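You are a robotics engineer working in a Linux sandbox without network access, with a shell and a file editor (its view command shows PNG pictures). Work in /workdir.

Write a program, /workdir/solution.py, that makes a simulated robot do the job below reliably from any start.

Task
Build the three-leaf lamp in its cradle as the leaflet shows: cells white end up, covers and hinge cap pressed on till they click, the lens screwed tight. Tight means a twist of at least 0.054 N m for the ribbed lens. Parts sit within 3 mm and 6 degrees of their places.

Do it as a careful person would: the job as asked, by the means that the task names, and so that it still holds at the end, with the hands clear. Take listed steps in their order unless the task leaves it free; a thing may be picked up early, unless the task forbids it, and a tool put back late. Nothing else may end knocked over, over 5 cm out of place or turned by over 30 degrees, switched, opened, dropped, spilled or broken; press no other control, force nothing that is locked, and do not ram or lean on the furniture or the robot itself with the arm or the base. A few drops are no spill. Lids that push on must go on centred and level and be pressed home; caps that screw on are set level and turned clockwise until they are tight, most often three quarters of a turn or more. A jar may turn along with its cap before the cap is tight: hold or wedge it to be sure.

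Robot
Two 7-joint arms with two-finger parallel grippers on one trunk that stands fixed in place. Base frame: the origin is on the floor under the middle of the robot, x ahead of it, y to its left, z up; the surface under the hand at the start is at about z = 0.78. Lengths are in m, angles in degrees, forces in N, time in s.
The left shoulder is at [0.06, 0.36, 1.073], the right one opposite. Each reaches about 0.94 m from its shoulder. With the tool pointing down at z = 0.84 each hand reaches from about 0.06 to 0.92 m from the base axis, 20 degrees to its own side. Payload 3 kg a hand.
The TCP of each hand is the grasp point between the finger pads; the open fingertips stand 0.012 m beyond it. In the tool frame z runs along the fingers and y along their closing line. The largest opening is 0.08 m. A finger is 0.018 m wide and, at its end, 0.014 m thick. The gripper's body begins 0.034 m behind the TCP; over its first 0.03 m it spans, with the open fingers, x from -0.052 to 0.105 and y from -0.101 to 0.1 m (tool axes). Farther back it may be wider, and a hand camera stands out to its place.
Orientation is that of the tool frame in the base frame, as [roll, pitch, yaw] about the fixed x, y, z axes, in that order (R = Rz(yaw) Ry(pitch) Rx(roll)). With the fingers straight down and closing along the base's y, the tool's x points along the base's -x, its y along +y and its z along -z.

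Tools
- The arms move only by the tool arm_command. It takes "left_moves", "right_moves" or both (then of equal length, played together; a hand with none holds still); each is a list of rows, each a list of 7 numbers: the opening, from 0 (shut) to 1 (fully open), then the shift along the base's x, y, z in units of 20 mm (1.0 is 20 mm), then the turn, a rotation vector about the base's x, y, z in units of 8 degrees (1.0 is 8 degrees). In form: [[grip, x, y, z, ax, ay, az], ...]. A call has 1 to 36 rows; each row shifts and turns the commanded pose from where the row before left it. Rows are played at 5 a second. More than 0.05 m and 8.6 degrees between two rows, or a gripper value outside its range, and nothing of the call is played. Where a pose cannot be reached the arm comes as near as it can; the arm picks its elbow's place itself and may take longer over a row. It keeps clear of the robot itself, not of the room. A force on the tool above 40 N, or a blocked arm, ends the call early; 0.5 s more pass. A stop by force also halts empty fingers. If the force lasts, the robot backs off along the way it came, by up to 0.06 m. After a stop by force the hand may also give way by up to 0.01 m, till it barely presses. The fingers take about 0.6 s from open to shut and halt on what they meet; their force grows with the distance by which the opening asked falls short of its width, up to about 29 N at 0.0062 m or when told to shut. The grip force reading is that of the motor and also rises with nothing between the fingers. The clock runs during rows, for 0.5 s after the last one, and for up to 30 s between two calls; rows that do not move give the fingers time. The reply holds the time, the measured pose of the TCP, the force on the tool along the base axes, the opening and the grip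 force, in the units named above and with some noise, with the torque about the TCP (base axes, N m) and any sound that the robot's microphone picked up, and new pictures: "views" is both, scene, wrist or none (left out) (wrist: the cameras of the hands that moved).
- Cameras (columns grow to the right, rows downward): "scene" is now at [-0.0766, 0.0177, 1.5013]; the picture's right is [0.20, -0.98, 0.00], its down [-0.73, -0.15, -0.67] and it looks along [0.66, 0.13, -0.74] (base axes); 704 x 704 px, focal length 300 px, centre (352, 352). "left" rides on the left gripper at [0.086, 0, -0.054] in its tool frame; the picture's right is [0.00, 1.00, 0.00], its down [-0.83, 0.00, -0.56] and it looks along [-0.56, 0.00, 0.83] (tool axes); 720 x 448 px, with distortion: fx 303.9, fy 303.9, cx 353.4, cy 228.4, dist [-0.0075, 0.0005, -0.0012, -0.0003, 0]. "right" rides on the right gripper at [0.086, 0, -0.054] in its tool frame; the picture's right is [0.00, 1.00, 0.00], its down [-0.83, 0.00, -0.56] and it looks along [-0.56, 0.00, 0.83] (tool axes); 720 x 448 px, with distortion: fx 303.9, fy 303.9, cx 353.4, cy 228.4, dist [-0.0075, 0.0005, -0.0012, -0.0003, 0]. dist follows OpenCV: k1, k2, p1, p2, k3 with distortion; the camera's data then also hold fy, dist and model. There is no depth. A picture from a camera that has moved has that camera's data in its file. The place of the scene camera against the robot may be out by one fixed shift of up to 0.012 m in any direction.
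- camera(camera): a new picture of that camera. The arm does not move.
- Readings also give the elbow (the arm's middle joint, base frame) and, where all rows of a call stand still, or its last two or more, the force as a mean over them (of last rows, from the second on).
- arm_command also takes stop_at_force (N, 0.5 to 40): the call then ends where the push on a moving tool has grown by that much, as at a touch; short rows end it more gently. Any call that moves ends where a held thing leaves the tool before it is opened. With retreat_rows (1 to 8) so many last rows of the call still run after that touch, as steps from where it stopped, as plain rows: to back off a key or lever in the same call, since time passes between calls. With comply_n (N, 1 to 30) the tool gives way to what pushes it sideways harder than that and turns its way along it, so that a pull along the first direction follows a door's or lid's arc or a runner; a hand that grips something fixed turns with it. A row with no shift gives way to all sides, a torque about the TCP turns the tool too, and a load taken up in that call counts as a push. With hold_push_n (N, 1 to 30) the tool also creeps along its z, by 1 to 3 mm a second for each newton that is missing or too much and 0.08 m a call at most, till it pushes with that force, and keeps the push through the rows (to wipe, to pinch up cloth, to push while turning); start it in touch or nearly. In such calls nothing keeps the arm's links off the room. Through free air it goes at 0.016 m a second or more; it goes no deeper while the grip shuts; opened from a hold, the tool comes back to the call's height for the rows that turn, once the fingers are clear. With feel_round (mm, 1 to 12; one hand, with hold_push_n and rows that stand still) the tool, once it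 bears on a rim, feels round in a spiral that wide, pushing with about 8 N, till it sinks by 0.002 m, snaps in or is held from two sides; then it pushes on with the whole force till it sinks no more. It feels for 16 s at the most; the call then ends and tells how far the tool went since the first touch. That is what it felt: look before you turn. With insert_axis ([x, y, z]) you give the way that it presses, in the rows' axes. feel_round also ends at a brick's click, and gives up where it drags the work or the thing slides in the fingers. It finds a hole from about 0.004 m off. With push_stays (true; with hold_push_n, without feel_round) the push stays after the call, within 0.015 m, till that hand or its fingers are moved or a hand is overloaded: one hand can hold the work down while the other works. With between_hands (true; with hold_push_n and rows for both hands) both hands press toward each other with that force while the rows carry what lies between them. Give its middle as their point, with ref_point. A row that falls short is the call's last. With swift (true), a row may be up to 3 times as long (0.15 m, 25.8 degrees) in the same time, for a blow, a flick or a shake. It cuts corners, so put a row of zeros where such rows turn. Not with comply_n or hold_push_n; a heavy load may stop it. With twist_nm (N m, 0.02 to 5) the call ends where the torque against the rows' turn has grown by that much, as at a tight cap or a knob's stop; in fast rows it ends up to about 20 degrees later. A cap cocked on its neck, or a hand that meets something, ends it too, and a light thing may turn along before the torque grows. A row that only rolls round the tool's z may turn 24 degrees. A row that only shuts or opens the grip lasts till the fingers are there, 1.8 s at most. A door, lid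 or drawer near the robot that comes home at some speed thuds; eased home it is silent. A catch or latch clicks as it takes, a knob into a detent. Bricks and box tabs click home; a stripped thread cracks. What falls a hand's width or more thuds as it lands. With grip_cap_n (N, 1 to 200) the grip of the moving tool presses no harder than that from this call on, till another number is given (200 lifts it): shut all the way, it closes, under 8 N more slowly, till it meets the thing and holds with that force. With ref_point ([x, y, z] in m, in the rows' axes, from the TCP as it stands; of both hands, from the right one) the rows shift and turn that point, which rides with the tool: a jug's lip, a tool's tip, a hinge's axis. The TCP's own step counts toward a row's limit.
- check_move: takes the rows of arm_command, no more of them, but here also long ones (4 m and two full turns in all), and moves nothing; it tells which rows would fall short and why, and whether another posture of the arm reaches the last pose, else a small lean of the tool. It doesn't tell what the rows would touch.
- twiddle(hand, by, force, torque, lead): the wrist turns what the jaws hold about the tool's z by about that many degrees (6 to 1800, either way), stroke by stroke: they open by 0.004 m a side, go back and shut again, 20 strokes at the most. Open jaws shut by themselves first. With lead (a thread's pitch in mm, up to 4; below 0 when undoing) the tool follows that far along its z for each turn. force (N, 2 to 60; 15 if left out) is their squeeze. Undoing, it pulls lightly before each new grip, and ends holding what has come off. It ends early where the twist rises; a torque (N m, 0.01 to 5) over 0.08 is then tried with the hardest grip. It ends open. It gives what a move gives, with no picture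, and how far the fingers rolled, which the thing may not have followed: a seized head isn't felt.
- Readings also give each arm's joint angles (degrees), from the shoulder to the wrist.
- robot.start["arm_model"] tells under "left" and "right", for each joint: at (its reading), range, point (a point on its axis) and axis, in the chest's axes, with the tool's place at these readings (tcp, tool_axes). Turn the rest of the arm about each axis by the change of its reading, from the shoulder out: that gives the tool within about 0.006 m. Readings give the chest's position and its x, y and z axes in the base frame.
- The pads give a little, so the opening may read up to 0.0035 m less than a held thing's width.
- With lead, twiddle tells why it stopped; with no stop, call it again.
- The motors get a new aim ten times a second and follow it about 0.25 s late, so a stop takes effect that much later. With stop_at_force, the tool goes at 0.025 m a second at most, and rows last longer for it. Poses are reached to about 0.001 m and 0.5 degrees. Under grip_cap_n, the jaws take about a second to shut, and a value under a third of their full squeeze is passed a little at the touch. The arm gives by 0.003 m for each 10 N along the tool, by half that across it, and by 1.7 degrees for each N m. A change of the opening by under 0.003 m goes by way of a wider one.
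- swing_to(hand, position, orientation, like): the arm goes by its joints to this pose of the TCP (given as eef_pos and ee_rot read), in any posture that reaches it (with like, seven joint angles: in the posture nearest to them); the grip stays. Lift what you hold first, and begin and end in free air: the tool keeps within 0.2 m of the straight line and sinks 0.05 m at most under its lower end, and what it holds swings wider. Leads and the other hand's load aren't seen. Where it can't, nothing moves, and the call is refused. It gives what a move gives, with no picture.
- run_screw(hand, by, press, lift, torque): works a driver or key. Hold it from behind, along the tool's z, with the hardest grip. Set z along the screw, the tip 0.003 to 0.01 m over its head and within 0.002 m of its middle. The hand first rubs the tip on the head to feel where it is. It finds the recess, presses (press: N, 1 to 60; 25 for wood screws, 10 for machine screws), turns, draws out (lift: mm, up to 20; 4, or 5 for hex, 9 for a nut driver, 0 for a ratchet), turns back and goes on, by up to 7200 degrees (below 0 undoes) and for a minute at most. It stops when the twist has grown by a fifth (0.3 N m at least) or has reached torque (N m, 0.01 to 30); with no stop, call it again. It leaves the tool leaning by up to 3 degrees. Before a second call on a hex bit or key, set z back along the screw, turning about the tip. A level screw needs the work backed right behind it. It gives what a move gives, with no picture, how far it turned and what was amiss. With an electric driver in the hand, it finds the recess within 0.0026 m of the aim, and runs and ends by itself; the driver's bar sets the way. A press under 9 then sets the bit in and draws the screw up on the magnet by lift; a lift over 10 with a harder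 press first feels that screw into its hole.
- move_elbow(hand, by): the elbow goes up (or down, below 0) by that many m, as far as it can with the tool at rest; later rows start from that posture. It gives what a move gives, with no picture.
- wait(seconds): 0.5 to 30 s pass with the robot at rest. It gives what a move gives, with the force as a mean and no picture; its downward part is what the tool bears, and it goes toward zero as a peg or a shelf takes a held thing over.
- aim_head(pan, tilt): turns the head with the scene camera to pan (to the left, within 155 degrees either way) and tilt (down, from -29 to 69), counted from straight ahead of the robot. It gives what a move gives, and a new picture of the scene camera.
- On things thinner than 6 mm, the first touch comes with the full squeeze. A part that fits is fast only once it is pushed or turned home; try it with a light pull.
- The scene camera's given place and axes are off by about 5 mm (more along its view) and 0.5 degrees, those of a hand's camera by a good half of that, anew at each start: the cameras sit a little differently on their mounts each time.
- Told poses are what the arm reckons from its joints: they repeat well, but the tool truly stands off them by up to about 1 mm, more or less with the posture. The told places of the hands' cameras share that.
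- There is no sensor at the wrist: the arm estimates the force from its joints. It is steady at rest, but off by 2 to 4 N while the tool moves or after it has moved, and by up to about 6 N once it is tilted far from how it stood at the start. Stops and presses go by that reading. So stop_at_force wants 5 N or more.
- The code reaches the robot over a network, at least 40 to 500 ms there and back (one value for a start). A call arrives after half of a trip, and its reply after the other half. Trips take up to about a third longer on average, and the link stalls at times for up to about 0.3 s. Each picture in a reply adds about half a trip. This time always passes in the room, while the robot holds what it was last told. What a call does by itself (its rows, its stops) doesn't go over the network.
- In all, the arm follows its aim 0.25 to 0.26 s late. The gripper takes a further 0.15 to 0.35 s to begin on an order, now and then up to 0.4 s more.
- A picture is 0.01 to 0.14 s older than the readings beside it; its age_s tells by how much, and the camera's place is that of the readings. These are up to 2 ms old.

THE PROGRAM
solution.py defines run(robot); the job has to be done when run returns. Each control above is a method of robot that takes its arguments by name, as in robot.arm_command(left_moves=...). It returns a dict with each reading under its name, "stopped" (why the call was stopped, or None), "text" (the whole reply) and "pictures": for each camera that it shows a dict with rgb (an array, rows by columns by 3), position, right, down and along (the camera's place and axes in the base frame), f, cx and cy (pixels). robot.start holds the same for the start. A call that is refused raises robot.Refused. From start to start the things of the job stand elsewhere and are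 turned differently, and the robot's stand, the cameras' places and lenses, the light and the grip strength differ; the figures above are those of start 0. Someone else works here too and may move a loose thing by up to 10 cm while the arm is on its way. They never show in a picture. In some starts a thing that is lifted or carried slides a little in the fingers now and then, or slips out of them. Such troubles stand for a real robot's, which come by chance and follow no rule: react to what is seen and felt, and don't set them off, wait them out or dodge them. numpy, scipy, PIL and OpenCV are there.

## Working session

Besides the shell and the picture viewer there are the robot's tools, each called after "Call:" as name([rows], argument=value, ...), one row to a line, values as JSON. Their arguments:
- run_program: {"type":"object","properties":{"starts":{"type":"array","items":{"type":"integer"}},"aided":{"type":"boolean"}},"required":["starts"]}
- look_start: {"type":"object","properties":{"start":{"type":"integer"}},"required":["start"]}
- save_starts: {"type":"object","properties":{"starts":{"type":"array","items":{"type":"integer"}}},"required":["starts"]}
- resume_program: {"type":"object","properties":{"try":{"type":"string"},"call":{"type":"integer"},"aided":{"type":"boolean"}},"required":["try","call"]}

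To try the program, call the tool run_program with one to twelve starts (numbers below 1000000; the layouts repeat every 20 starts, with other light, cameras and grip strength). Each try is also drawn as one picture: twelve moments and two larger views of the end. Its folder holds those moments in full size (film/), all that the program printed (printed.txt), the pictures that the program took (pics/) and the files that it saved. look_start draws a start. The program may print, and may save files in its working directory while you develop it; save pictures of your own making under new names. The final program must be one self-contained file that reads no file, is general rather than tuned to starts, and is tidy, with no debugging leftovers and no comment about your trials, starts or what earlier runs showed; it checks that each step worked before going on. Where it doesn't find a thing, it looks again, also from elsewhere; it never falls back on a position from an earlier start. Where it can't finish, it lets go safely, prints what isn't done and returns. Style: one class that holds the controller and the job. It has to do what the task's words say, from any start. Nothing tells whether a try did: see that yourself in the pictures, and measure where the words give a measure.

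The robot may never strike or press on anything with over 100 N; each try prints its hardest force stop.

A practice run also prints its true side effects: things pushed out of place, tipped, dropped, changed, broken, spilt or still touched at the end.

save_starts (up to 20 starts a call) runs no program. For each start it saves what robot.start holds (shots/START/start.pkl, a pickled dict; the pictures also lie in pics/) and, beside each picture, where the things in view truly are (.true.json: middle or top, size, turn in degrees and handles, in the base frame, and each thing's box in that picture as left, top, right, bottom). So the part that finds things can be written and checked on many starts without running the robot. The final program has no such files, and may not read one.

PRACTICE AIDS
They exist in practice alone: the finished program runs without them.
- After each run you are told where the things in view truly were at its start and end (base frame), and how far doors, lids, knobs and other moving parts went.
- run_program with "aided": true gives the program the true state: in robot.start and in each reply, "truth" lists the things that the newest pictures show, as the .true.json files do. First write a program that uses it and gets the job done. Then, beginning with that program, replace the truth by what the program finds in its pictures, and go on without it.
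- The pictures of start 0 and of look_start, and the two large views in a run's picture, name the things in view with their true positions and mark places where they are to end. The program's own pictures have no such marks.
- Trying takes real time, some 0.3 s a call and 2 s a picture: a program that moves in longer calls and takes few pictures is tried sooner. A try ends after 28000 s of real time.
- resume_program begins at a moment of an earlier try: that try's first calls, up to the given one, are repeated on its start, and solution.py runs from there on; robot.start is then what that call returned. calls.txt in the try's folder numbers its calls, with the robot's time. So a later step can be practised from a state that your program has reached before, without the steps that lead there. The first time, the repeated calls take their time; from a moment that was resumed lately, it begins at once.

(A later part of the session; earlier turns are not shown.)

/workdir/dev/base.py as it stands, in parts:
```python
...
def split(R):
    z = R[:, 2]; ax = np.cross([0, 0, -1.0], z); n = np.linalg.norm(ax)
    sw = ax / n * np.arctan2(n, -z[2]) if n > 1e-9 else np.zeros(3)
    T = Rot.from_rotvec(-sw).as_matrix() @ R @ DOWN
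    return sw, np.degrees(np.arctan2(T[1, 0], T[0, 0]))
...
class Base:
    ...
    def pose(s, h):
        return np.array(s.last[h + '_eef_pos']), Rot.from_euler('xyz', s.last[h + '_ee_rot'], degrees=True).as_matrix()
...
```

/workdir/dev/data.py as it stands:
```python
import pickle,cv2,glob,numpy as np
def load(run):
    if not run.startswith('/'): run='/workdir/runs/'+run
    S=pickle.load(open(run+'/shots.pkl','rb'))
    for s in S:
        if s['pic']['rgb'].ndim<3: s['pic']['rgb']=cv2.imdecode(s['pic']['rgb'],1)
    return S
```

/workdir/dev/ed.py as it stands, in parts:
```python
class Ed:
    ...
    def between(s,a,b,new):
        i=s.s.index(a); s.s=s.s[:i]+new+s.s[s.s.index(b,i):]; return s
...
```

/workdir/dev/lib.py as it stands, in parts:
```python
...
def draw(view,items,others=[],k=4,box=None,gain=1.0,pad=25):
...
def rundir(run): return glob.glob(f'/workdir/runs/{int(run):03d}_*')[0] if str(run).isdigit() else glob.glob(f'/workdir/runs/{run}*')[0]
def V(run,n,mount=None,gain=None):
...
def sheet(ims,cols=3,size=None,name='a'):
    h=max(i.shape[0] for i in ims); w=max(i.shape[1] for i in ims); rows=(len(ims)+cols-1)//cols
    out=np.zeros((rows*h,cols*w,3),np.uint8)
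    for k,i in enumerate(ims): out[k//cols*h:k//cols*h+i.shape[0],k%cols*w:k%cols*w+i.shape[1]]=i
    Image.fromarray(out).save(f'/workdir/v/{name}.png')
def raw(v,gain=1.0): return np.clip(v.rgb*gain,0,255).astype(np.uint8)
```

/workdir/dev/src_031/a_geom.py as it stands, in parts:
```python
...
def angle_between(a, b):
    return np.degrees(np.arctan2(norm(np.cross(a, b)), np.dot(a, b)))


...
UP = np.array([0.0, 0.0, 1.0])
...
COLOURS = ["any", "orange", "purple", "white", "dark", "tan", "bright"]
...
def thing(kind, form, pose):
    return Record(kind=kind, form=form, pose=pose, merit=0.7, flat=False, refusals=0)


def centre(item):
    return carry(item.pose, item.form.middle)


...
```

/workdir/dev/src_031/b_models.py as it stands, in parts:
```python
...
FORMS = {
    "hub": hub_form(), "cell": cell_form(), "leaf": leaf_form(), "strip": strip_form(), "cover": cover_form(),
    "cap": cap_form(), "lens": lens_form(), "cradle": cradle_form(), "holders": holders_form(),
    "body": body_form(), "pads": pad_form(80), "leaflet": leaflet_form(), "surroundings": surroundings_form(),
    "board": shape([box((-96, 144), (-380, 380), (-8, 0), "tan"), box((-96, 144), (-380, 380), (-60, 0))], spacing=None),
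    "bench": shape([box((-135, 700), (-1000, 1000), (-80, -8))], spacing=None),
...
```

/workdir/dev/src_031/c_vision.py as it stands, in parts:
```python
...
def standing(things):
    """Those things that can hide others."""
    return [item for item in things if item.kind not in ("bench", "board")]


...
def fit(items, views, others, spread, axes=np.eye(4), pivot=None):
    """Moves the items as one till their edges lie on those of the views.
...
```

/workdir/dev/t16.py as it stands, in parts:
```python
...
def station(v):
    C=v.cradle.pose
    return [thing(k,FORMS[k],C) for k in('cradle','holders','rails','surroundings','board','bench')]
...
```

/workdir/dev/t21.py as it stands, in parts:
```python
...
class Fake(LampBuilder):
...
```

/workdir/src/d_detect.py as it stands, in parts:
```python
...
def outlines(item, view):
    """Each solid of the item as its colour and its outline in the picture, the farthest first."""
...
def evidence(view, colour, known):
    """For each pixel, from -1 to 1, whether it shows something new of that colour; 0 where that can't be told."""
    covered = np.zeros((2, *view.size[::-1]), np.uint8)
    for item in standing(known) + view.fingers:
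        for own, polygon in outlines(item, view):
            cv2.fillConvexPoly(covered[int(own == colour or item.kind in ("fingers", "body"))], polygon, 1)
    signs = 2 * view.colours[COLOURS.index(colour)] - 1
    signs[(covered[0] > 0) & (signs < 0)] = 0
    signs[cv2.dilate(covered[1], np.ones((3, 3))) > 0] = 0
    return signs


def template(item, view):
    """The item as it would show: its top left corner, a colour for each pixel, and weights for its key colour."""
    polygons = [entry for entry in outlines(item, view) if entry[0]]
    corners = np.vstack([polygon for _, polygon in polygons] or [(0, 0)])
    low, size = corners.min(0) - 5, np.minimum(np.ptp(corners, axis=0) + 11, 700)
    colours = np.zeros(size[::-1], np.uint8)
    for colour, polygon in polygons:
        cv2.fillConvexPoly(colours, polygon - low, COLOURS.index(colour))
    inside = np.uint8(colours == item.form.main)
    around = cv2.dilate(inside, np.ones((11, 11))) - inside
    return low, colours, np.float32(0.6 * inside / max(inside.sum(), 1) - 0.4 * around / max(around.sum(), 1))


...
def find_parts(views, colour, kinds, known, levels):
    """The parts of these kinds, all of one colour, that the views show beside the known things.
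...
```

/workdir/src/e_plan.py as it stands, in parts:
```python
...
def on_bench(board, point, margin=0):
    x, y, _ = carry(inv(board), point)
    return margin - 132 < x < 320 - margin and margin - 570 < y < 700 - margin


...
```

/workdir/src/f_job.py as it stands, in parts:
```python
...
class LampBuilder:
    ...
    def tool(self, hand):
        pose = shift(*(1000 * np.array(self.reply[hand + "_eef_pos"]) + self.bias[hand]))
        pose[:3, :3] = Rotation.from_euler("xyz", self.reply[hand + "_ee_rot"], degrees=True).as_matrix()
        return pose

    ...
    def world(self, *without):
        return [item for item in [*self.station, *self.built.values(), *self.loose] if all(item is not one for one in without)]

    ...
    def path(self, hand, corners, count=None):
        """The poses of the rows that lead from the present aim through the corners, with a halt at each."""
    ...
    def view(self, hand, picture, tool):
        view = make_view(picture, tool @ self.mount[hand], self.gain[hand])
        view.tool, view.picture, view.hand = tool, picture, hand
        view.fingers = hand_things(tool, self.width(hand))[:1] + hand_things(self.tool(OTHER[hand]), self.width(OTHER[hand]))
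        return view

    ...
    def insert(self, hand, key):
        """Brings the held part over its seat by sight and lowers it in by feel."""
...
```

```bash
cd /workdir; grep -n "stop: " runs/034_start66/log.txt | grep -v "stop: None" | grep -v "): F heard" | cut -c1-260; grep -n -A3 "press .* 30" runs/034_start66/log.txt | cut -c1-200; cat dev/lib.py; sed -n 1,40p dev/t37.py
```

```text
198:   #419 arm_command left [452.5 148.  906.8] F [1.6, -0.4, 1.4] w 0.0097 stop: stopped in row 2 (left hand): the force on the tool passed its limit at 43 N (the readings heard: snap
211:   #450 twiddle left [451.1 152.5 905.8] F [1.9, 1.6, 0.2] w 0.0642 stop: the twist at the wrist rose to the torque asked for heard: None
213:   #451 twiddle left [450.9 152.2 906. ] F [0.9, 1.8, 0.3] w 0.0648 stop: the twist at the wrist rose to the torque asked for heard: None
197:  press cap 30
198-   #419 arm_command left [452.5 148.  906.8] F [1.6, -0.4, 1.4] w 0.0097 stop: stopped in row 2 (left hand): the force on the tool passed its limit at 43 N (the readings heard: snap
199-== install ('lens', 0) call 420 t 622.9 cpu 122 v 142 snaps 4
200-  located v144 lens 0.82 flat (543.7 58.1 787.7 | yaw -0.8 tilt 0.0) e-t [ 1.7  0.1 -0.3] y-90.0 t0
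import glob,sys
import warnings; warnings.simplefilter('ignore')
exec(''.join(open(f).read() for f in sorted(glob.glob('/workdir/src/[a-f]_*.py'))))
from data import load
from meas import tile
from PIL import Image
NOMINAL=shift(86,0,-54)@np.block([[Rotation.from_euler('xyz',[-34.23,0,90],degrees=True).as_matrix(),np.zeros((3,1))],[np.zeros((1,3)),np.ones((1,1))]])
def toolpose(st,h):
    T=shift(*np.array(st[h+'_eef_pos'])*1000); T[:3,:3]=Rotation.from_euler('xyz',st[h+'_ee_rot'],degrees=True).as_matrix(); return T
def toldeye(p):
    T=shift(*np.array(p['position'])*1000); T[:3,:3]=Rotation.from_matrix(np.array([p['right'],p['down'],p['along']]).T).as_matrix(); return T
def draw(view,items,others=[],k=4,box=None,gain=1.0,pad=25):
    e=visible_edges(items,view,others,1500)
    if box is None:
        lo=np.maximum(e.pixels.min(0)-pad,0).astype(int); hi=np.minimum(e.pixels.max(0)+pad,view.size).astype(int); box=(*lo,*hi)
    x0,y0,x1,y1=box
    if k>20: k=k/max(x1-x0,y1-y0)
    im=cv2.resize(np.clip(view.rgb[y0:y1,x0:x1]*gain,0,255).astype(np.uint8),None,fx=k,fy=k,interpolation=cv2.INTER_CUBIC)
    for p,r in zip(e.pixels,e.rim):
        q=((p-(x0,y0)+0.5)*k-0.5)
        cv2.circle(im,tuple((q*16).round().astype(int).tolist()),12,(0,255,0) if r else (0,200,255),-1,cv2.LINE_AA,4)
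    return im
def six(T): return np.r_[T[:3,3],rotvec(T)]
np.set_printoptions(precision=2,suppress=True,linewidth=200)
import pickle
def calT(c): return shift(*c[:3]*1000)@spin(np.degrees(c[3:]))
def boardgain(s,S,eye):
    v=Record(eye=eye,lens=np.array([[s['pic']['f'],0,s['pic']['cx']],[0,s['pic']['f'],s['pic']['cy']],[0,0,1]]),size=(720,448))
    P=np.array([[x,y,788] for x in np.linspace(-80,110,12) for y in np.linspace(-360,360,40)])+(S[0],S[1],0)
    uv=project(v,P).round().astype(int); ok=(uv[:,0]>0)&(uv[:,0]<719)&(uv[:,1]>0)&(uv[:,1]<300)
    return BOARD_RGB/np.median(s['pic']['rgb'][uv[ok,1],uv[ok,0]],0)
def views12(run,hand='left',names=None,S=(600,0),cal='cal12.pkl'):
    c=calT(pickle.load(open('/workdir/dev/'+cal,'rb'))[hand]); out=[]
    shots=load(run)
    g=np.nanmedian([boardgain(s,S,toldeye(s['pic'])) for s in shots if s['hand']==hand],0)
    for i,s in enumerate(shots):
        if s['hand']!=hand or (names and s['name'] not in names): continue
        v=make_view(s['pic'],toldeye(s['pic'])@c,g); v.shot=s; v.i=i; v.tool=toolpose(s['state'],hand)
        v.fingers=[thing('fingers',finger_form(round(s['state'][hand+'_width']*1000)),v.tool)]
        out.append(v)
    return out
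import copy,os
def calib(shots,h,S0):
    sh=[s for s in shots if s['hand']==h and s['state'][h+'_width']>0.079 and s['name'] in('cradle','survey')]
    g=np.nanmedian([boardgain(s,S0,toldeye(s['pic'])) for s in sh],0)
    V=[make_view(s['pic'],NOMINAL,g) for s in sh[:7]]
    pads=[thing('f',pad_form(80),np.eye(4))]
    mount=inv(fit(pads,V,[],[3,3,4,.02,.02,.02]).motion)@NOMINAL; E=[]
    for s,v in zip(sh,V):
        if s['name']!='cradle': continue
        T=toolpose(s['state'],h); v.eye=T@mount; v.fingers=[thing('fingers',finger_form(80),T)]
        ff=fit([thing('c',FORMS['cradle'],shift(S0[0]+1.2,S0[1],787.6))],[v],[],[2,2,2,.5,.5,.5]); E.append(rotvec(inv(T)@inv(ff.motion)@T))
    mount=spin(np.median(E,0)*(1,1,0))@mount
    for v in V: v.eye=mount; v.fingers=[]
    f=fit(pads,V,[],[.7,.7,.7,.01,.01,.5]); mount=inv(f.motion)@mount
    return mount,g
CALRUN={'start12':('004_start12',(600,0)),'start0':('003_start0',(500,150))}
def getviews(run,names=None,idx=None):
    shots=load(run); key=run.split('_')[1]
    cr,S0=CALRUN.get(key,(run,None))
    if S0 is None: S0=shots[0]['S']*1000
    fn=f'/workdir/dev/mount_{key}.pkl'
    if not os.path.exists(fn):
        cs=load(cr); pickle.dump({h:calib(cs,h,S0) for h in('left','right') if any(s['hand']==h and s['name']=='cradle' for s in cs)},open(fn,'wb'))
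    M=pickle.load(open(fn,'rb')); out=[]
    for i,s in enumerate(shots):
        h=s['hand']
        if h not in M or (names and s['name'] not in names) or (idx is not None and i not in idx): continue
        T=toolpose(s['state'],h); v=make_view(s['pic'],T@M[h][0],M[h][1]); v.shot=s; v.i=i; v.tool=T; v.hand=h
        v.fingers=[thing('fingers',finger_form(round(s['state'][h+'_width']*1000)),T)]
        v.cradle=thing('cradle',FORMS['cradle'],shift(S0[0]+1.2,S0[1],787.6)); out.append(v)
    return out
def truthpose(t):
    k=t['name'].split()[-1]; c=np.array(t['centre'])*1000; yaw=t.get('yaw',0)
    if k=='hub': return k,shift(*c)@turn('z',yaw+90)@shift(-6.5,0,-37.5)
    if k=='leaf': return k,shift(*c)@turn('z',yaw+180)@shift(-6.5,0,-6.5)
    if k in FORMS and k!='cradle': return k,shift(*c)@turn('z',yaw)@shift(0,0,-t['size'][2]*500)
    return None,None
def truththings(v):
    out=[]
    for t in v.shot['truth']:
        k,T=truthpose(t)
        if k: it=thing(k,FORMS[k],T); it.tilt=t['tilt']; out.append(it)
    return out
def rundir(run): return glob.glob(f'/workdir/runs/{int(run):03d}_*')[0] if str(run).isdigit() else glob.glob(f'/workdir/runs/{run}*')[0]
def V(run,n,mount=None,gain=None):
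    d=pickle.load(open(f'{rundir(run)}/v{n:03d}.pkl','rb'))
    v=make_view(d['pic'],d['tool']@(d['mount'] if mount is None else mount),d['gain'] if gain is None else gain); v.tool=d['tool']; v.hand=d['hand']; v.d=d; v.picture=d['pic']
    v.fingers=hand_things(d['tool'],d['width'])[:1]+hand_things(*d['other'])
    T=lambda e:thing(e[0],FORMS[e[0]],e[1])
    v.station=[T(e) for e in d['station']]; v.loose=[T(e) for e in d['loose']]; v.built={k:T(e) for k,e in d['built'].items()}
    v.held=[thing(e[0],FORMS[e[0]],d['tool']@e[1]) for k,e in d['held'].items() if k==d['hand']]
    v.world=v.station+list(v.built.values())+v.loose; v.truth=d['truth']; v.caller=d['caller']
    return v
def sheet(ims,cols=3,size=None,name='a'):
    h=max(i.shape[0] for i in ims); w=max(i.shape[1] for i in ims); rows=(len(ims)+cols-1)//cols
    out=np.zeros((rows*h,cols*w,3),np.uint8)
    for k,i in enumerate(ims): out[k//cols*h:k//cols*h+i.shape[0],k%cols*w:k%cols*w+i.shape[1]]=i
    Image.fromarray(out).save(f'/workdir/v/{name}.png')
def raw(v,gain=1.0): return np.clip(v.rgb*gain,0,255).astype(np.uint8)
from t32 import *
def fromview(run,n):
    v=V(run,n); b=Fake(0); b.station=v.station; b.cradle=v.station[0]; b.built=v.built; b.loose=v.loose; return b,v
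if __name__=='__main__':
    b,v=fromview('023_start9',84)
    part=[p for p in b.loose if p.kind=='strip'][0]; print(six(part.pose))
    things=b.world(part); seat=b.seat('strip',2); hands=b.hands_for(centre(part)); print(hands)
    direct=by_family(partial(best_placement,seat_places('strip',seat),things))
    for h in SIDE: print(h,[direct(h,g).cost for g in GRIPS['strip'][:4]])
    for g in GRIPS['strip']:
        p=part.pose@g.take
        if p[2,2]<-0.4 and g.pose[0,0]>0: print(g.pose[:3,3].round(),g.pose[:3,2].round(1),'%.1f'%strain('right',p),'room %.1f'%hand_room(p,37,things),clears_part('strip',g),next(handovers('strip',direct,things,'right',g),NO_WAY).cost)
```

```bash
cd /workdir; for d in runs/034_*; do grep -A1 "press cap 30" $d/log.txt | tail -1 | cut -c1-170; done; sed -n 186,198p runs/034_start66/log.txt | cut -c1-150; grep -n "^41[5-9]\|^420" runs/034_start66/calls.txt | cut -c1-300
cat > dev/t60.py <<'E'
from lib import *
ims=[]
for n in (68,69,72):
    v=V('034_start43',n); ims.append(raw(v))
v=V('034_start43',70); ims.append(raw(v))
sheet(ims,2)
E
cd dev; python t60.py
```

```text
   #487 arm_command left [552.3  50.2 906.8] F [0.2, 1.4, 2.8] w 0.0 stop: stopped in row 2 (left hand): F heard: snap
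   #415 arm_command left [453.3 148.  907. ] F [-2.4, -1.1, 4.1] w 0.0 stop: stopped in row 2 (left hand): F heard: snap
   #393 arm_command left [552.3  50.2 906.8] F [-1.6, 0.4, 3.9] w 0.0 stop: stopped in row 2 (left hand): F heard: snap
   #376 arm_command left [503.5 151.1 906.8] F [-0.5, 1.5, 4.0] w 0.0 stop: stopped in row 2 (left hand): F heard: snap
   #372 arm_command left [552.4 -51.6 906.9] F [1.8, 1.0, 2.7] w 0.0 stop: stopped in row 3 (left hand): F heard: snap
   #414 arm_command left [553.3  50.4 906.8] F [-0.1, 0.5, 2.7] w 0.0 stop: stopped in row 2 (left hand): F heard: snap
   #416 arm_command left [552.1  49.1 906.7] F [0.7, 0.1, 0.9] w 0.0 stop: stopped in row 2 (left hand): F heard: snap
   #419 arm_command left [452.5 148.  906.8] F [1.6, -0.4, 1.4] w 0.0097 stop: stopped in row 2 (left hand): the force on the tool passed its limit at 43 N (the readings 
  located v136 cap 0.75  (449.8 147.2 870.9 | yaw -150.2 tilt 1.7) e-t [ 1.6 -1.1  0. ] y-50.0 t2
  plan direct left cost 3.20 grip [ 0.9  1.5 19.8] [-0.1 -0.2 -1. ] cam 0.5 twist [0. 0. 0.] w 53.8 open 68 drop 2.5 cpu 5
   #402 arm_command left [447.7 149.4 891.3] F [1.2, 0.6, 0.5] w 0.068 stop: None heard: None
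  grasp v137 (449.6 147.9 871.1 | yaw 50.2 tilt 2.0) e-t [ 1.4 -0.5  0.3] y-50.0 t2 width 52.8
   held v138 change [-0.   0.  -0.2  0.3 -0.5  0.6] to place (-0.1 -0.5 41.9 | yaw -0.8 tilt 0.8) e-t [ 1.5 -0.1  1.3] y-41.0 t0 bias [ 1.5 -0.3 -0.1]
   held v139 change [ 0.1  0.  -0.1 -0.1  0.1 -0.1] to place (-0.4 0.5 20.0 | yaw -0.1 tilt 0.2) e-t [1.4 0.1 1.5] y-40.0 t0 bias [ 1.3 -0.7  0.1] hub
   held v140 change [-0.  -0.  -0.   0.   0.   0.1] to place (0.4 -0.4 17.0 | yaw -0.3 tilt 0.2) e-t [1.5 0.3 1.5] y-40.0 t0 bias [ 1.4 -0.3  0.1] hub
   #412 arm_command left [449.7 151.1 890.9] F [0.5, -0.2, 0.6] w 0.0528 stop: None heard: None
   held v141 change [-0.1  0.   0.1 -0.   0.2  0. ] to place (-0.1 -0.2 2.3 | yaw -0.2 tilt 0.3) e-t [1.  0.1 1.8] y-40.0 t0 bias [ 1.3 -0.6  0.3] hub
  inspect v142 0.68 (0.1 -0.0 1.0 | yaw -0.0 tilt 0.2) misfit 0.1 1.2 e-t [ 1.9 -0.6  1.5] y-40.0 t0 bias [ 1.7 -0.2  0.2] hub [ 0.3  0.4 -0. ]
== press_home () call 417 t 617.6 cpu 122 v 142 snaps 3
  press cap 30
   #419 arm_command left [452.5 148.  906.8] F [1.6, -0.4, 1.4] w 0.0097 stop: stopped in row 2 (left hand): the force on the tool passed its limit at
415:415 616.0 s arm_command
416:416 617.6 s arm_command
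417:417 617.7 s camera
418:418 619.5 s arm_command
419:419 621.9 s arm_command
420:420 622.9 s arm_command
```

View /workdir/v/a.png

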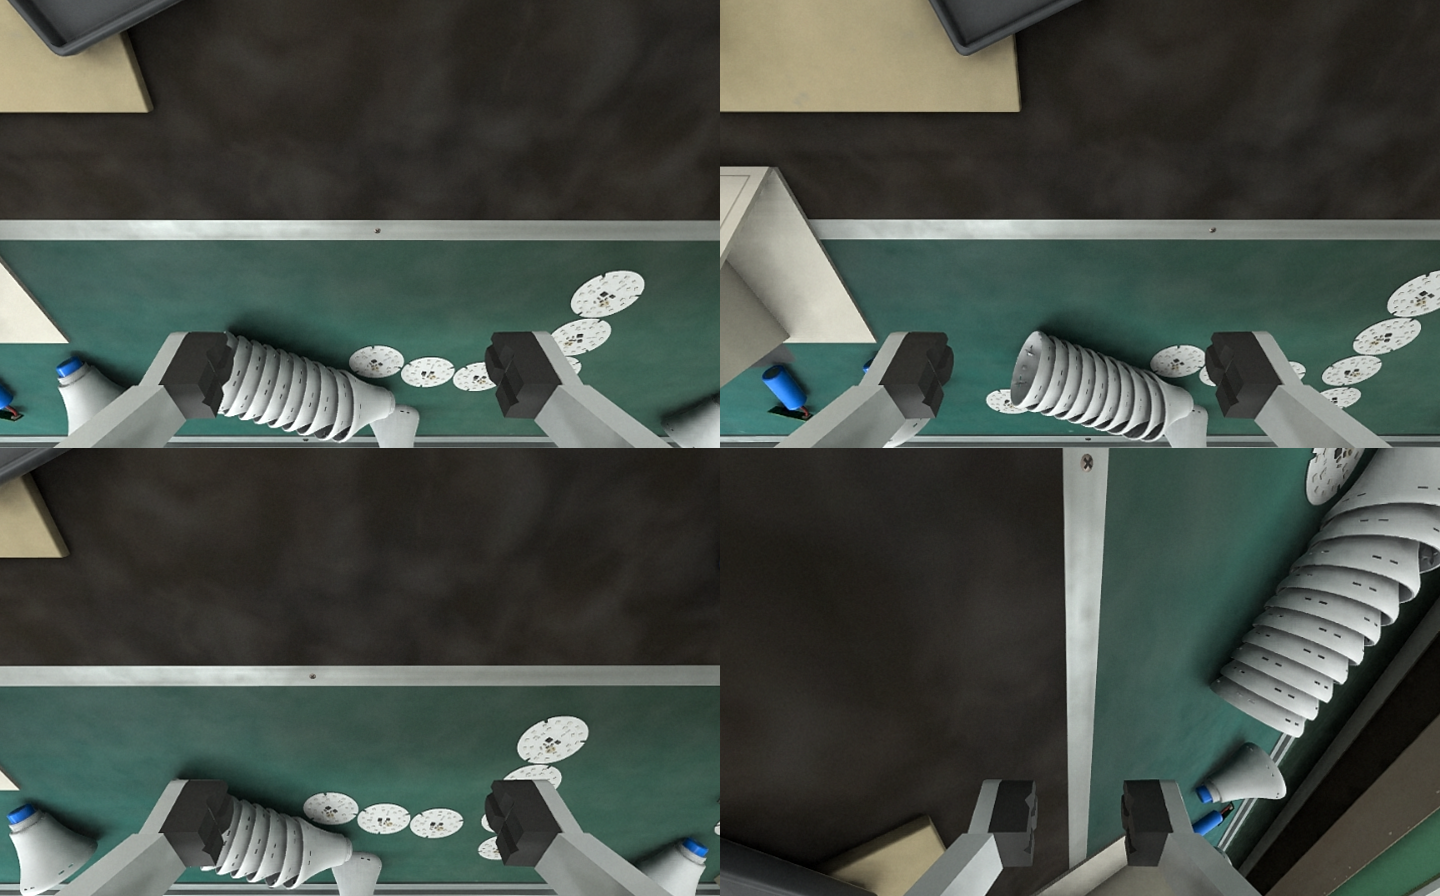

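```bash
cd /workdir; sed -n 1,22p runs/034_start43/log.txt | cut -c1-110; cat > dev/t61.py <<'E'
from lib import *
for n in (52,53,54,58,59,60,61,62,67,68,70,71,73,74,75):
    v=V('034_start43',n); print(n,v.caller,v.tool[:3,3].round(),[(centre(i).round().astype(int).tolist()) for i in v.loose if i.kind=='leaf'])
E
cd dev; python t61.py; cd ..; grep -h "located" runs/0[23][0-9]_*/log.txt | awk '{k=$3; m=$4; e=$0; sub(/.*e-t \[/,"",e); sub(/\].*/,"",e); split(e,a," "); d=sqrt(a[1]^2+a[2]^2); print k, m, (d>8?"FALSE":"ok")}' | sort -k1,1 -k2,2n | awk '{if($3=="FALSE"||$2<0.8) printf "%s:%s%s ", $1,$2,($3=="FALSE"?"F":"")}' | fold -w 200
```

```text
== find_station () call 0 t 0 cpu 2 v 0 snaps 0
cradle (551.1 50.1 787.3 | yaw 0.1 tilt 0.0) t 40.5 cpu 34
   strip 1.20 (575.0 -155.1 796.9 | yaw 90.0 tilt 0.0)
   strip 1.19 (496.7 -155.1 796.9 | yaw 90.1 tilt 0.0)
   strip 1.19 (653.3 -155.0 796.9 | yaw 90.1 tilt 0.0)
   leaf 1.09 (497.4 372.1 787.4 | yaw -89.9 tilt 0.0)
   cover 1.03 (458.9 -320.6 787.5 | yaw 101.2 tilt 0.0)
   cover 1.01 (571.4 -309.9 787.4 | yaw 46.8 tilt 0.0)
   cap 0.95 (643.3 146.5 787.4 | yaw 1.1 tilt 0.0)
   leaf 0.93 (764.2 365.3 779.3 | yaw 74.3 tilt 0.0)
   leaf 0.90 (631.6 436.5 787.3 | yaw 117.2 tilt 0.0)
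   hub 0.89 (597.4 246.4 787.4 | yaw 24.9 tilt 0.0)
   cover 0.88 (716.1 -269.5 786.1 | yaw 74.4 tilt 18.8)
   lens 0.85 (643.0 -41.5 787.3 | yaw 2.4 tilt 0.0)
   cell 0.82 (703.1 53.8 785.6 | yaw -3.0 tilt 48.5)
   cell 0.75 (480.2 241.8 787.3 | yaw 1.4 tilt 0.0)
   cell 0.75 (503.3 295.5 787.3 | yaw -0.5 tilt 0.0)
== install ('hub', 0) call 26 t 40.5 cpu 34 v 12 snaps 0
  located v14 hub 0.92 flat (597.3 246.5 787.7 | yaw 24.8 tilt 0.1) e-t [0.7 1.  0.2] y175.0 t0
  plan direct left cost 2.03 grip [-2.3 -3.9 56. ] [-0. -0. -1.] cam 0.5 twist [0. 0. 0.] w 56 open 70 drop 0 
   #35 arm_command left [596.9 242.1 844.1] F [0.9, 0.5, 0.3] w 0.07 stop: None heard: None
  grasp v15 (597.2 246.4 787.9 | yaw 25.0 tilt 0.2) e-t [0.5 0.9 0.4] y175.0 t0 width 54.7
52 register.register [636.  49. 906.] [[766, 366, 786], [631, 436, 793]]
53 register.register [636.  50. 884.] [[766, 366, 786], [631, 436, 793]]
54 register.register [637.  50. 880.] [[766, 366, 786], [631, 436, 793]]
58 register.register [634.  50. 930.] [[766, 366, 786], [631, 436, 793]]
59 look_around.look_from [730. 411. 929.] [[766, 366, 786], [631, 436, 793]]
60 look_around.look_from [730. 321. 929.] [[766, 366, 786], [631, 436, 793]]
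61 grasp.grasp [767. 365. 839.] [[767, 364, 786], [768, 509, 801], [631, 436, 793]]
62 register.register [508. 123. 906.] [[768, 509, 801], [631, 436, 793]]
67 register.register [508. 123. 929.] [[768, 509, 801], [631, 436, 793]]
68 look_around.look_from [733. 554. 929.] [[768, 509, 801], [631, 436, 793]]
70 grasp.grasp [737. 490. 852.] [[769, 649, 801], [631, 436, 793], [771, 507, 799]]
71 look_around.look_from [733. 694. 929.] [[769, 649, 801], [631, 436, 793], [771, 507, 799]]
73 grasp.grasp [736. 628. 854.] [[631, 436, 793], [768, 651, 803]]
74 look_around.look_from [596. 482. 930.] [[631, 436, 793], [768, 651, 803]]
75 look_around.look_from [596. 392. 930.] [[631, 436, 793], [768, 651, 803]]
cap:0.75 cell:0.70 cell:0.71 cell:0.71 cell:0.71 cell:0.71 cell:0.72 cell:0.72 cell:0.72 cell:0.72 cell:0.72 cell:0.72 cell:0.72 cell:0.73 cell:0.73 cell:0.73 cell:0.73 cell:0.73 cell:0.73 cell:0.73 c
ell:0.73 cell:0.73 cell:0.73 cell:0.73 cell:0.73 cell:0.73 cell:0.74 cell:0.74 cell:0.74 cell:0.74 cell:0.74 cell:0.75 cell:0.75 cell:0.75 cell:0.75 cell:0.75 cell:0.75 cell:0.75 cell:0.75 cell:0.75 c
ell:0.76 cell:0.76 cell:0.76 cell:0.76 cell:0.76 cell:0.76 cell:0.76 cell:0.76 cell:0.76 cell:0.76 cell:0.76 cell:0.77 cell:0.77 cell:0.77 cell:0.77 cell:0.77 cell:0.77 cell:0.77 cell:0.77 cell:0.77 c
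ell:0.77 cell:0.77 cell:0.77 cell:0.78 cell:0.78 cell:0.78 cell:0.78 cell:0.78 cell:0.78 cell:0.78 cell:0.78 cell:0.78 cell:0.78 cell:0.79 cell:0.79 cell:0.79 cell:0.79 cell:0.79 cell:0.79 cell:0.79 c
ell:0.79 cover:0.73 hub:0.67 hub:0.67 hub:0.67 hub:0.68 hub:0.68 hub:0.68 hub:0.70 hub:0.74 hub:0.76 hub:0.77 hub:0.78 hub:0.79 hub:0.80F leaf:0.56F leaf:0.60F leaf:0.61 leaf:0.65F leaf:0.65 leaf:0.66
F leaf:0.66F leaf:0.66F leaf:0.69F leaf:0.70F leaf:0.71F leaf:0.72F leaf:0.72F leaf:0.73F leaf:0.73 leaf:0.74F leaf:0.78F lens:0.77 lens:0.77 lens:0.78 lens:0.79 
```

```bash
cd /workdir; grep "located.* leaf 0.[5-7]" runs/0[23][0-9]_*/log.txt | cut -c6-150; cat > dev/t62.py <<'E'
from lib import *
run='034_start43'
vs=[V(run,68),V(run,69)]; it=[i for i in V(run,70).loose if i.kind=='leaf' and abs(centre(i)[1]-507)<20][0]
known=vs[0].station+list(vs[0].built.values())
signs=[evidence(v,'dark',known) for v in vs]
ims=[draw(v,[it],known,k=1,box=(0,0,720,448),gain=1.5) for v in vs]+[np.repeat(((s+1)*127).astype(np.uint8)[...,None],3,2) for s in signs]
sheet(ims,2)
r=fit([it],vs,known,(1,1,1,1,1,1)); print(r.support,r.detail)
E
cd dev; python t62.py
```

```text
030_start24/log.txt:  located v75 leaf 0.61  (568.3 117.2 802.2 | yaw 16.7 tilt 6.2) e-t [-0.3  1.4  4.4] y-164.0 t156
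030_start24/log.txt:  located v78 leaf 0.65  (561.6 119.3 803.6 | yaw 27.0 tilt 6.0) e-t [-1.2  1.8  5.8] y-153.0 t155
030_start24/log.txt:  located v81 leaf 0.73  (554.7 134.0 808.1 | yaw 26.2 tilt 89.2) e-t [ 0.2 -0.1  0.1] y-154.0 t90
030_start27/log.txt:  located v96 leaf 0.74  (765.2 -471.0 798.7 | yaw -90.3 tilt 53.1) e-t [ 140.3 -427.3  -60.4] y0.0 t0
030_start27/log.txt:  located v98 leaf 0.56  (773.1 -470.9 807.1 | yaw 89.4 tilt 123.7) e-t [ 137.8 -414.6  -59.6] y0.0 t0
030_start27/log.txt:  located v104 leaf 0.72  (771.1 -537.4 809.7 | yaw -87.3 tilt 123.1) e-t [ 136.  -493.7  -57.2] y0.0 t0
030_start27/log.txt:  located v106 leaf 0.78  (772.1 -454.2 808.6 | yaw 91.7 tilt 123.7) e-t [ 136.5 -398.   -57.8] y0.0 t0
030_start27/log.txt:  located v110 leaf 0.70  (763.5 -570.6 801.0 | yaw -90.1 tilt 53.6) e-t [ 138.7 -526.9  -58.1] y0.0 t0
030_start27/log.txt:  located v112 leaf 0.66  (764.1 -571.1 799.3 | yaw -90.1 tilt 52.8) e-t [ 139.3 -527.4  -59.8] y0.0 t0
030_start27/log.txt:  located v114 leaf 0.73  (762.7 -573.4 801.9 | yaw -89.5 tilt 52.6) e-t [ 137.9 -529.7  -57.2] y0.0 t0
030_start27/log.txt:  located v120 leaf 0.69  (763.4 -568.5 801.1 | yaw -90.1 tilt 53.1) e-t [ 138.6 -524.8  -57.9] y0.0 t0
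030_start27/log.txt:  located v122 leaf 0.65  (761.9 -570.3 803.0 | yaw -88.3 tilt 52.5) e-t [ 137.2 -526.6  -56.2] y0.0 t0
030_start27/log.txt:  located v134 leaf 0.72  (762.8 -478.7 801.8 | yaw 90.3 tilt 53.0) e-t [ 138.  -422.4  -57.2] y0.0 t0
030_start27/log.txt:  located v136 leaf 0.71  (769.1 -563.3 812.9 | yaw -90.8 tilt 123.6) e-t [ 133.6 -519.6  -53.6] y0.0 t0
030_start27/log.txt:  located v140 leaf 0.60  (776.2 -475.3 805.5 | yaw -91.0 tilt 127.7) e-t [ 140.9 -431.6  -61.4] y0.0 t0
034_start43/log.txt:  located v69 leaf 0.66  (776.4 506.8 802.1 | yaw 89.2 tilt 121.5) e-t [141.   71.    5.5] y-68.0 t9
034_start43/log.txt:  located v72 leaf 0.66  (773.8 651.4 806.0 | yaw 91.9 tilt 121.7) e-t [138.  215.6   9.9] y-68.0 t9
0.3438754904322608 0.35843190486101506
```

View /workdir/v/a.png

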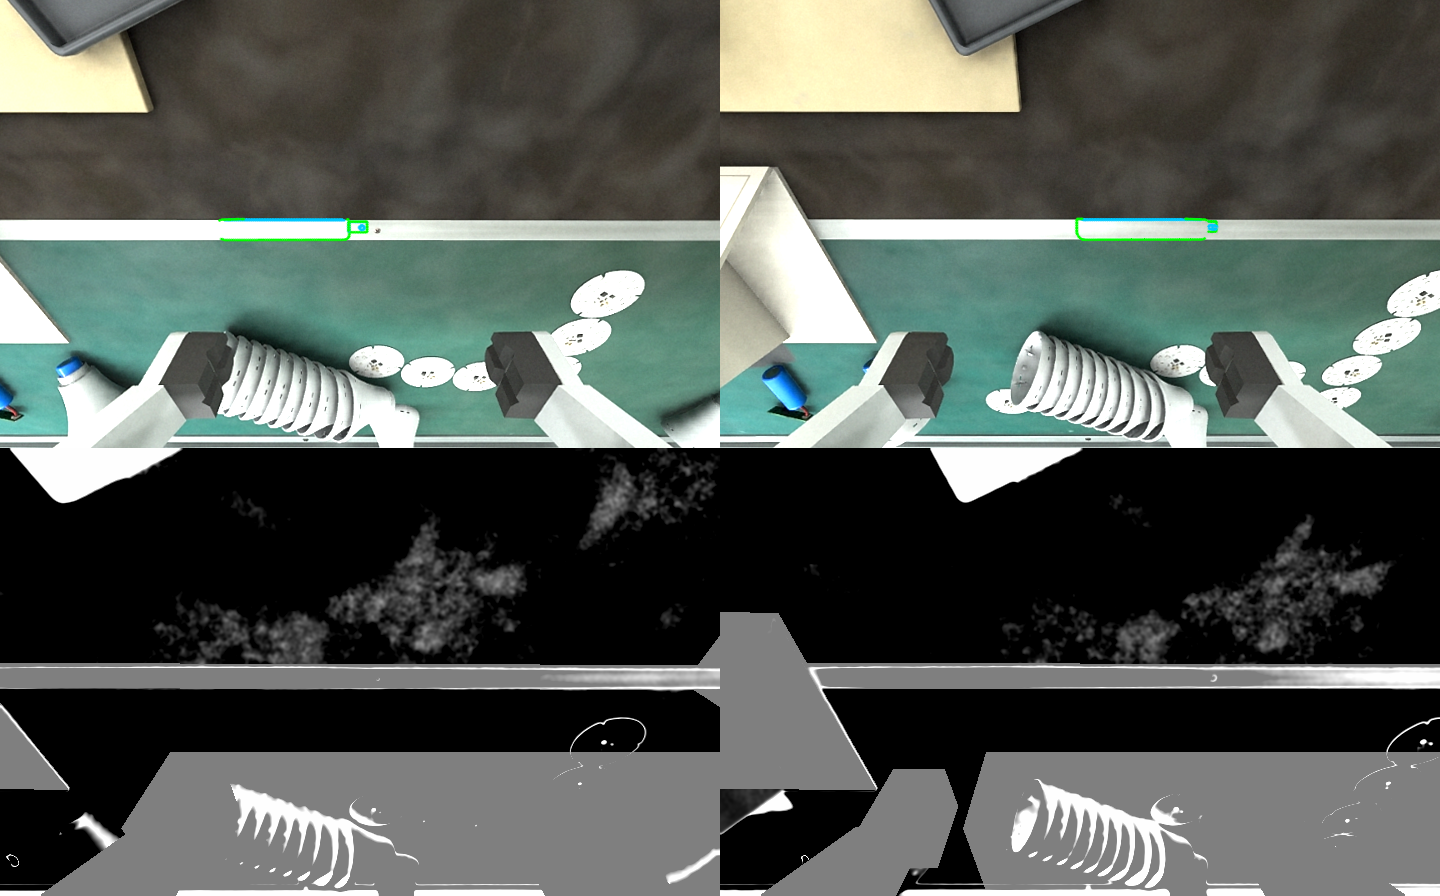

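```bash
cd /workdir; cp -r src dev/src_034; cat dev/ed.py; cat > dev/t63.py <<'E'
from lib import *
ims=[]
for n in (127,129,136,148,156,158):
    v=V('034_start43',n+1); w=V('034_start43',n)
    it=thing('cover',FORMS['cover'],w.tool@v.d['held']['right'][1]) if v.d['held'] else w.held[0]
    ims.append(draw(w,[it],w.world,k=2,box=(200,130,520,400)))
sheet(ims,3)
E
cd dev; python t63.py
```

```text
class Ed:
    def __init__(s,p): s.p='/workdir/'+p; s.s=open(s.p).read()
    def rep(s,a,b,n=1):
        assert s.s.count(a)==n,(a,s.s.count(a)); s.s=s.s.replace(a,b); return s
    def between(s,a,b,new):
        i=s.s.index(a); s.s=s.s[:i]+new+s.s[s.s.index(b,i):]; return s
    def __enter__(s): return s
    def __exit__(s,t,*a):
        if not t: open(s.p,'w').write(s.s)
```

View /workdir/v/a.png

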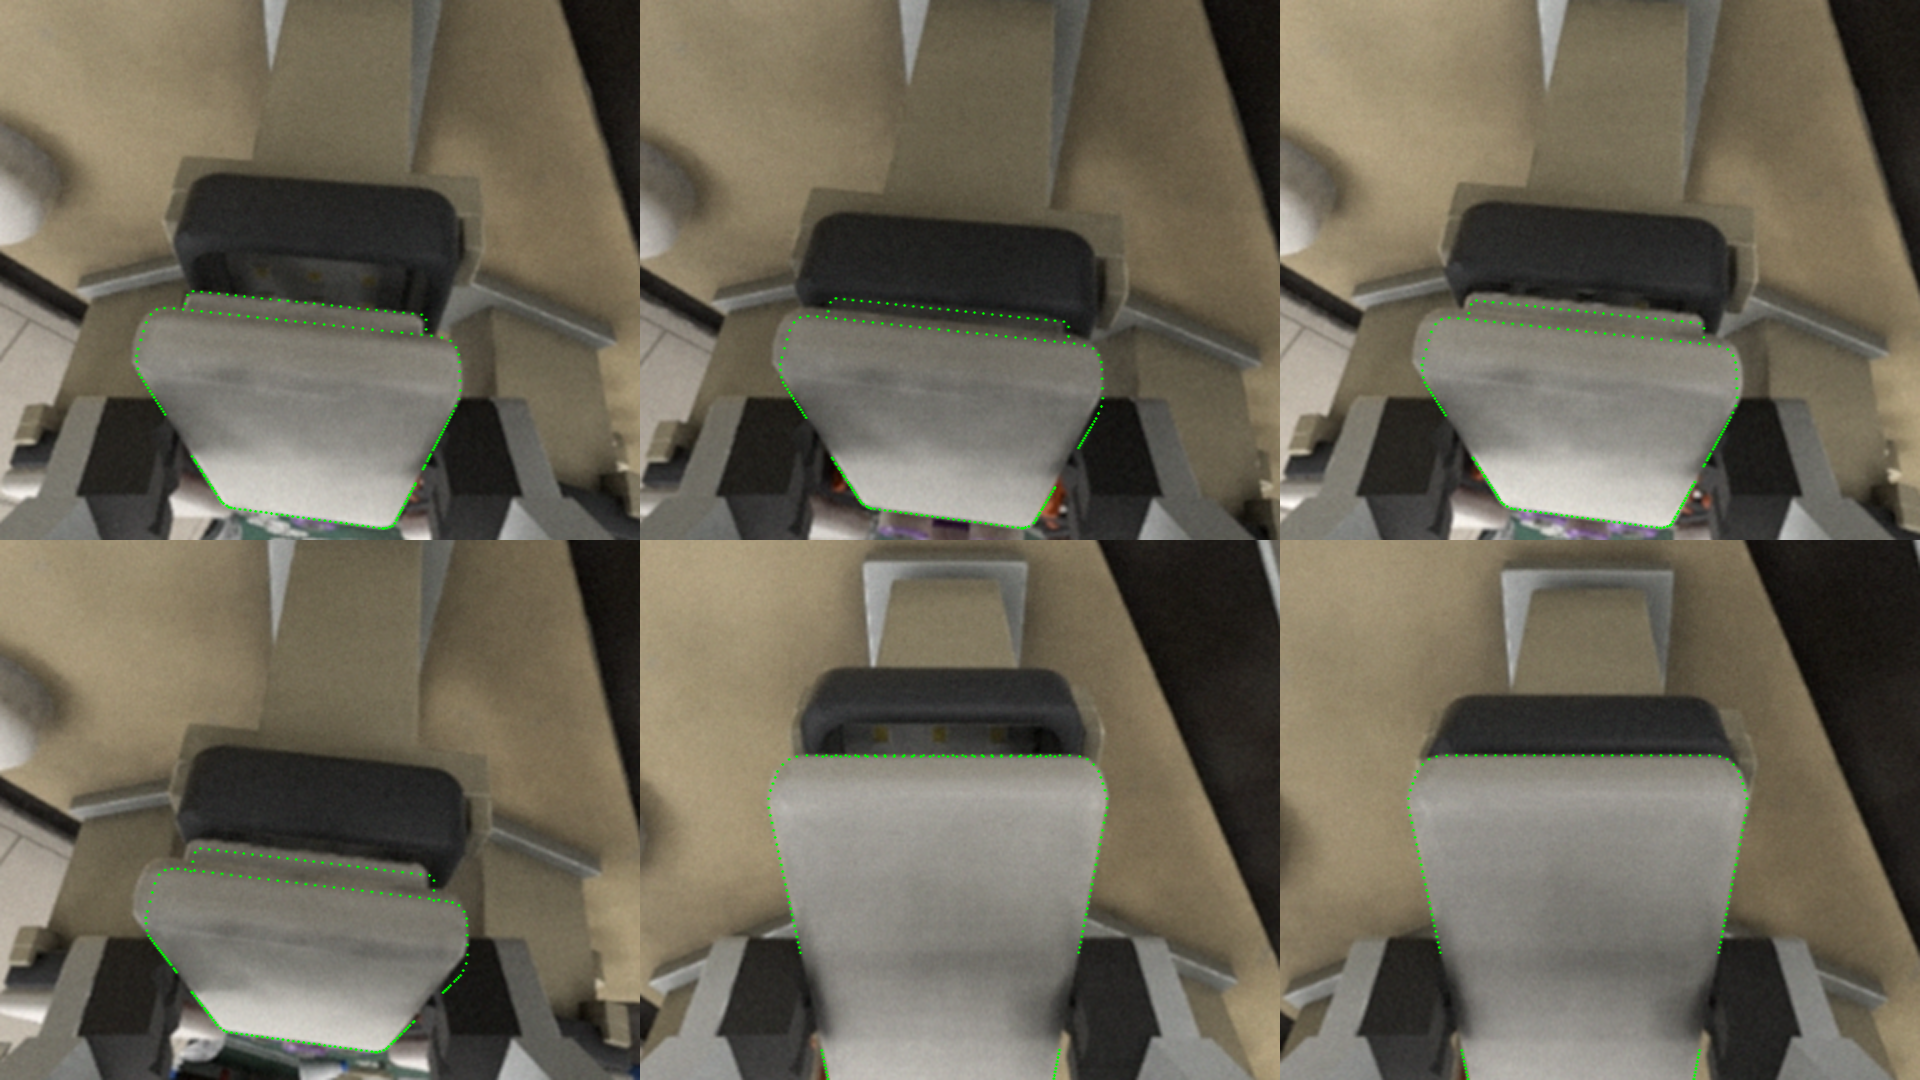

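```bash
cd /workdir/dev; cat > /tmp/e1.py <<'E'
import sys; sys.path.insert(0,'/workdir/dev')
from ed import Ed
with Ed('src/d_detect.py') as e:
    e.between('    covered = np.zeros((2,','def template','''    other, same, rails = np.zeros((3, *view.size[::-1]), np.uint8)
    for item in standing(known) + view.fingers:
        for own, polygon in outlines(item, view):
            alike = own == colour or item.kind in ("fingers", "body")
            cv2.fillConvexPoly(same if alike else rails if item.kind == "rails" else other, polygon, 1)
    signs = 2 * view.colours[COLOURS.index(colour)] * (1 - rails * view.colours[COLOURS.index("white")]) - 1
    signs[(other > 0) & (signs < 0)] = 0
    signs[cv2.dilate(same, np.ones((3, 3))) > 0] = 0
    return signs


''')
E
python /tmp/e1.py
cat > t64.py <<'E'
from t32 import *
import re
def test(run,n,drop=True):
    vs=[V(run,n-1),V(run,n)]; b=Fake(0); v=vs[1]; b.station=v.station; b.cradle=v.station[0]; b.built=v.built; b.loose=[i for i in v.loose if i.kind!='leaf']
    found=find_parts(vs,'dark',['leaf'],b.world(),b.levels)
    T=[np.array(t['centre'])*1000 for w in vs for t in w.truth if t['name'].endswith('leaf')]
    return [('%.2f'%f.merit,centre(f).round().astype(int).tolist(),round(angle_between(f.pose[:3,2],UP)),'ok' if T and min(norm(t-centre(f)) for t in T)<12 else 'FALSE') for f in found if on_bench(b.cradle.pose,centre(f))]
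for run,ns in (('030_start27',(96,98,104,106,110,112,114,120,134,136)),('034_start43',(60,69,72,75))):
    for n in ns: print(run,n,test(run,n),flush=True)
for run in ('034_start63','034_start65','034_start62','031_start57','031_start55'):
    for l in open(rundir(run)+'/log.txt'):
        m=re.match(r'  located v(\d+) leaf ([\d.]+).*?\(([\d.]+)',l)
        if m and float(m[3])>690: print(run,m[1],m[2],test(run,int(m[1])),flush=True)
E
sed -n 1,30p t32.py; python t64.py
```

```text
from t21 import *
def setup(n,kind,i,at=None):
    b=Fake(n); part=min([p for p in b.loose if p.kind==kind],key=lambda p:norm(centre(p)[:2]-at))
    for k,j in [(k,j) for k,c in COUNT.items() for j in range(c)]:
        if (k,j)==(kind,i): break
        b.built[k,j]=thing(k,FORMS[k],b.seat(k,j)); q=next(p for p in b.loose if p.kind==k and p is not part); b.loose=[p for p in b.loose if p is not q]
    return b,part
def ly(p): return 'lean %s yaw %.0f'%(rotvec(facing(-p[:3,2]))[:2].round(),yaw_of(p))
def show(b,part,kind,i,tag,both=False):
    seat=b.seat(kind,i); things=b.world(part); hands=b.hands_for(centre(part)); t0=time.time(); done=set()
    for q in picks(part,hands,things,b.routes(part,seat)):
        if q.route in done: continue
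        done.add(q.route); pl=q.pick; name=q.route
        print(tag,kind,name,'%.0fs'%(time.time()-t0),end=' ')
        print(pl.hand,'cost %.1f'%q.cost,pl.grip.pose[:3,3].round(),pl.grip.pose[:3,2],'twist',rotvec(inv(pl.grip.pose)@pl.grip.take).round(),(inv(pl.grip.pose)@pl.grip.take)[:3,3].round(),'open %.0f'%pl.opening,'room %.1f'%hand_room(pl.pose,pl.opening,things),ly(pl.pose),'| then',ly(q.onward.pose),getattr(q.onward.place,'drop',q.onward.pose[:3,3].round()) if name!='over' else (ly(q.onward.taking),q.onward.taking[:3,3].round(),q.onward.grip.pose[:3,2:].T.round(1).tolist()))
        if not both or len(done)>1: break
    if not done:
        print(tag,kind,'NONE %.0fs'%(time.time()-t0),end=' '); w=next(drags(part,hands,b.cradle.pose,things),None)
        print('drag',w and (w.hand,ly(w.pose),w.step.round()),'%.0fs'%(time.time()-t0))
if __name__=='__main__':
  for n,kind,i,at in((3,'cell',2,(721,52)),(17,'cell',2,(820,-29)),(8,'cell',2,(457,465)),(19,'hub',0,(822,226)),(0,'cover',2,(690,-121)),(3,'cover',2,(718,-271)),(6,'cover',2,(607,-226)),(19,'cover',2,(795,-405))):
    if sys.argv[1:] and kind not in sys.argv[1:]: continue
    b,part=setup(n,kind,i,at); show(b,part,kind,i,n,kind=='cell')
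030_start27 96 []
030_start27 98 []
030_start27 104 []
030_start27 106 []
030_start27 110 []
030_start27 112 []
030_start27 114 []
030_start27 120 []
030_start27 134 []
030_start27 136 []
034_start43 60 [('0.94', [632, 437, 794], 0, 'ok'), ('1.07', [767, 364, 786], 0, 'ok'), ('0.95', [767, 364, 786], 2, 'ok')]
034_start43 69 [('0.95', [632, 435, 791], 12, 'ok')]
034_start43 72 []
034_start43 75 [('1.02', [632, 436, 793], 9, 'ok')]
034_start63 59 1.05 [('0.98', [632, 435, 794], 10, 'ok'), ('1.06', [767, 363, 786], 0, 'ok'), ('0.97', [767, 363, 786], 2, 'ok')]
034_start65 77 1.09 [('1.09', [728, 410, 786], 0, 'ok')]
034_start62 54 1.00 [('1.10', [653, 272, 794], 0, 'ok'), ('1.00', [712, 322, 791], 11, 'ok')]
031_start57 53 1.19 [('0.79', [614, 358, 791], 9, 'ok'), ('1.18', [734, 393, 786], 0, 'ok'), ('0.78', [859, 300, 786], 0, 'ok')]
031_start57 70 1.04 [('1.04', [862, 299, 786], 0, 'ok')]
031_start55 53 1.02 [('1.02', [780, 378, 794], 0, 'ok'), ('0.94', [859, 428, 786], 0, 'ok')]
031_start55 62 1.07 [('1.12', [858, 428, 786], 0, 'ok')]
```

```bash
cd /workdir/dev; cat > moves.py <<'E'
import sys,glob,re,numpy as np
from collections import Counter
n=0
for d in sorted(glob.glob('/workdir/runs/0[2-9][0-9]_*')):
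    try: L=open(d+'/log.txt').read().split('\n')
    except: continue
    if int(d[14:17])<int(sys.argv[1]) or d[14:17]=='030': continue
    S=[];cr=None;bad=set();out=[];step=''
    for l in L:
        m=re.match(r'cradle \(([-\d.]+) ([-\d.]+)',l)
        if m: cr=np.array([float(m[1]),float(m[2])])
        m=re.match(r'   (\w+) ([\d.]+) \(([-\d.]+) ([-\d.]+) ',l)
        if m: S.append((m[1],np.array([float(m[3]),float(m[4])])))
        if l.startswith('== install'): step=l.split("'")[1]
        if 'slipped' in l or 'set down' in l or 'did not shut' in l or 'sit right' in l or 'drag' in l: bad.add(step)
        m=re.match(r'  located v\d+ (\w+) ([\d.]+).*?\(([-\d.]+) ([-\d.]+) .*tilt ([\d.]+)\) e-t \[(.*?)\]',l)
        if m and cr is not None and m[1] not in bad and np.abs(np.array(m[6].split(),float)).max()<9:
            p=np.array([float(m[3]),float(m[4])]); c=[q for k,q in S if k==m[1]]
            if c:
                q=min(c,key=lambda q:np.linalg.norm(q-p))
                if np.linalg.norm(q-p)>15: out.append(f'{m[1]} {(q-cr).round().astype(int).tolist()}->{(p-cr).round().astype(int).tolist()} t{m[5]}'); S.append((m[1],p))
    n+=1
    if out: print(d[14:],out)
print(n)
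E
python moves.py 20; grep -l "^  drag" ../runs/*/log.txt
```

```text
020_start2 ['leaf [24, 322]->[51, 324] t0.1']
023_start1 ['cover [25, -322]->[90, -311] t0.2']
024_start17 ['leaf [-50, 403]->[-44, 491] t0.1']
027_start5 ['leaf [27, 322]->[108, 302] t0.0']
029_start21 ['cap [91, 96]->[31, 169] t0.0']
031_start41 ['cap [91, 97]->[60, 143] t0.0']
031_start43 ['hub [46, 196]->[-35, 139] t60.8']
031_start44 ['leaf [174, 351]->[193, 270] t0.0']
031_start48 ['hub [218, 274]->[230, 290] t61.5']
50
../runs/028_start18/log.txt
../runs/030_start22/log.txt
../runs/030_start24/log.txt
../runs/030_start25/log.txt
../runs/030_start27/log.txt
../runs/031_start48/log.txt
```

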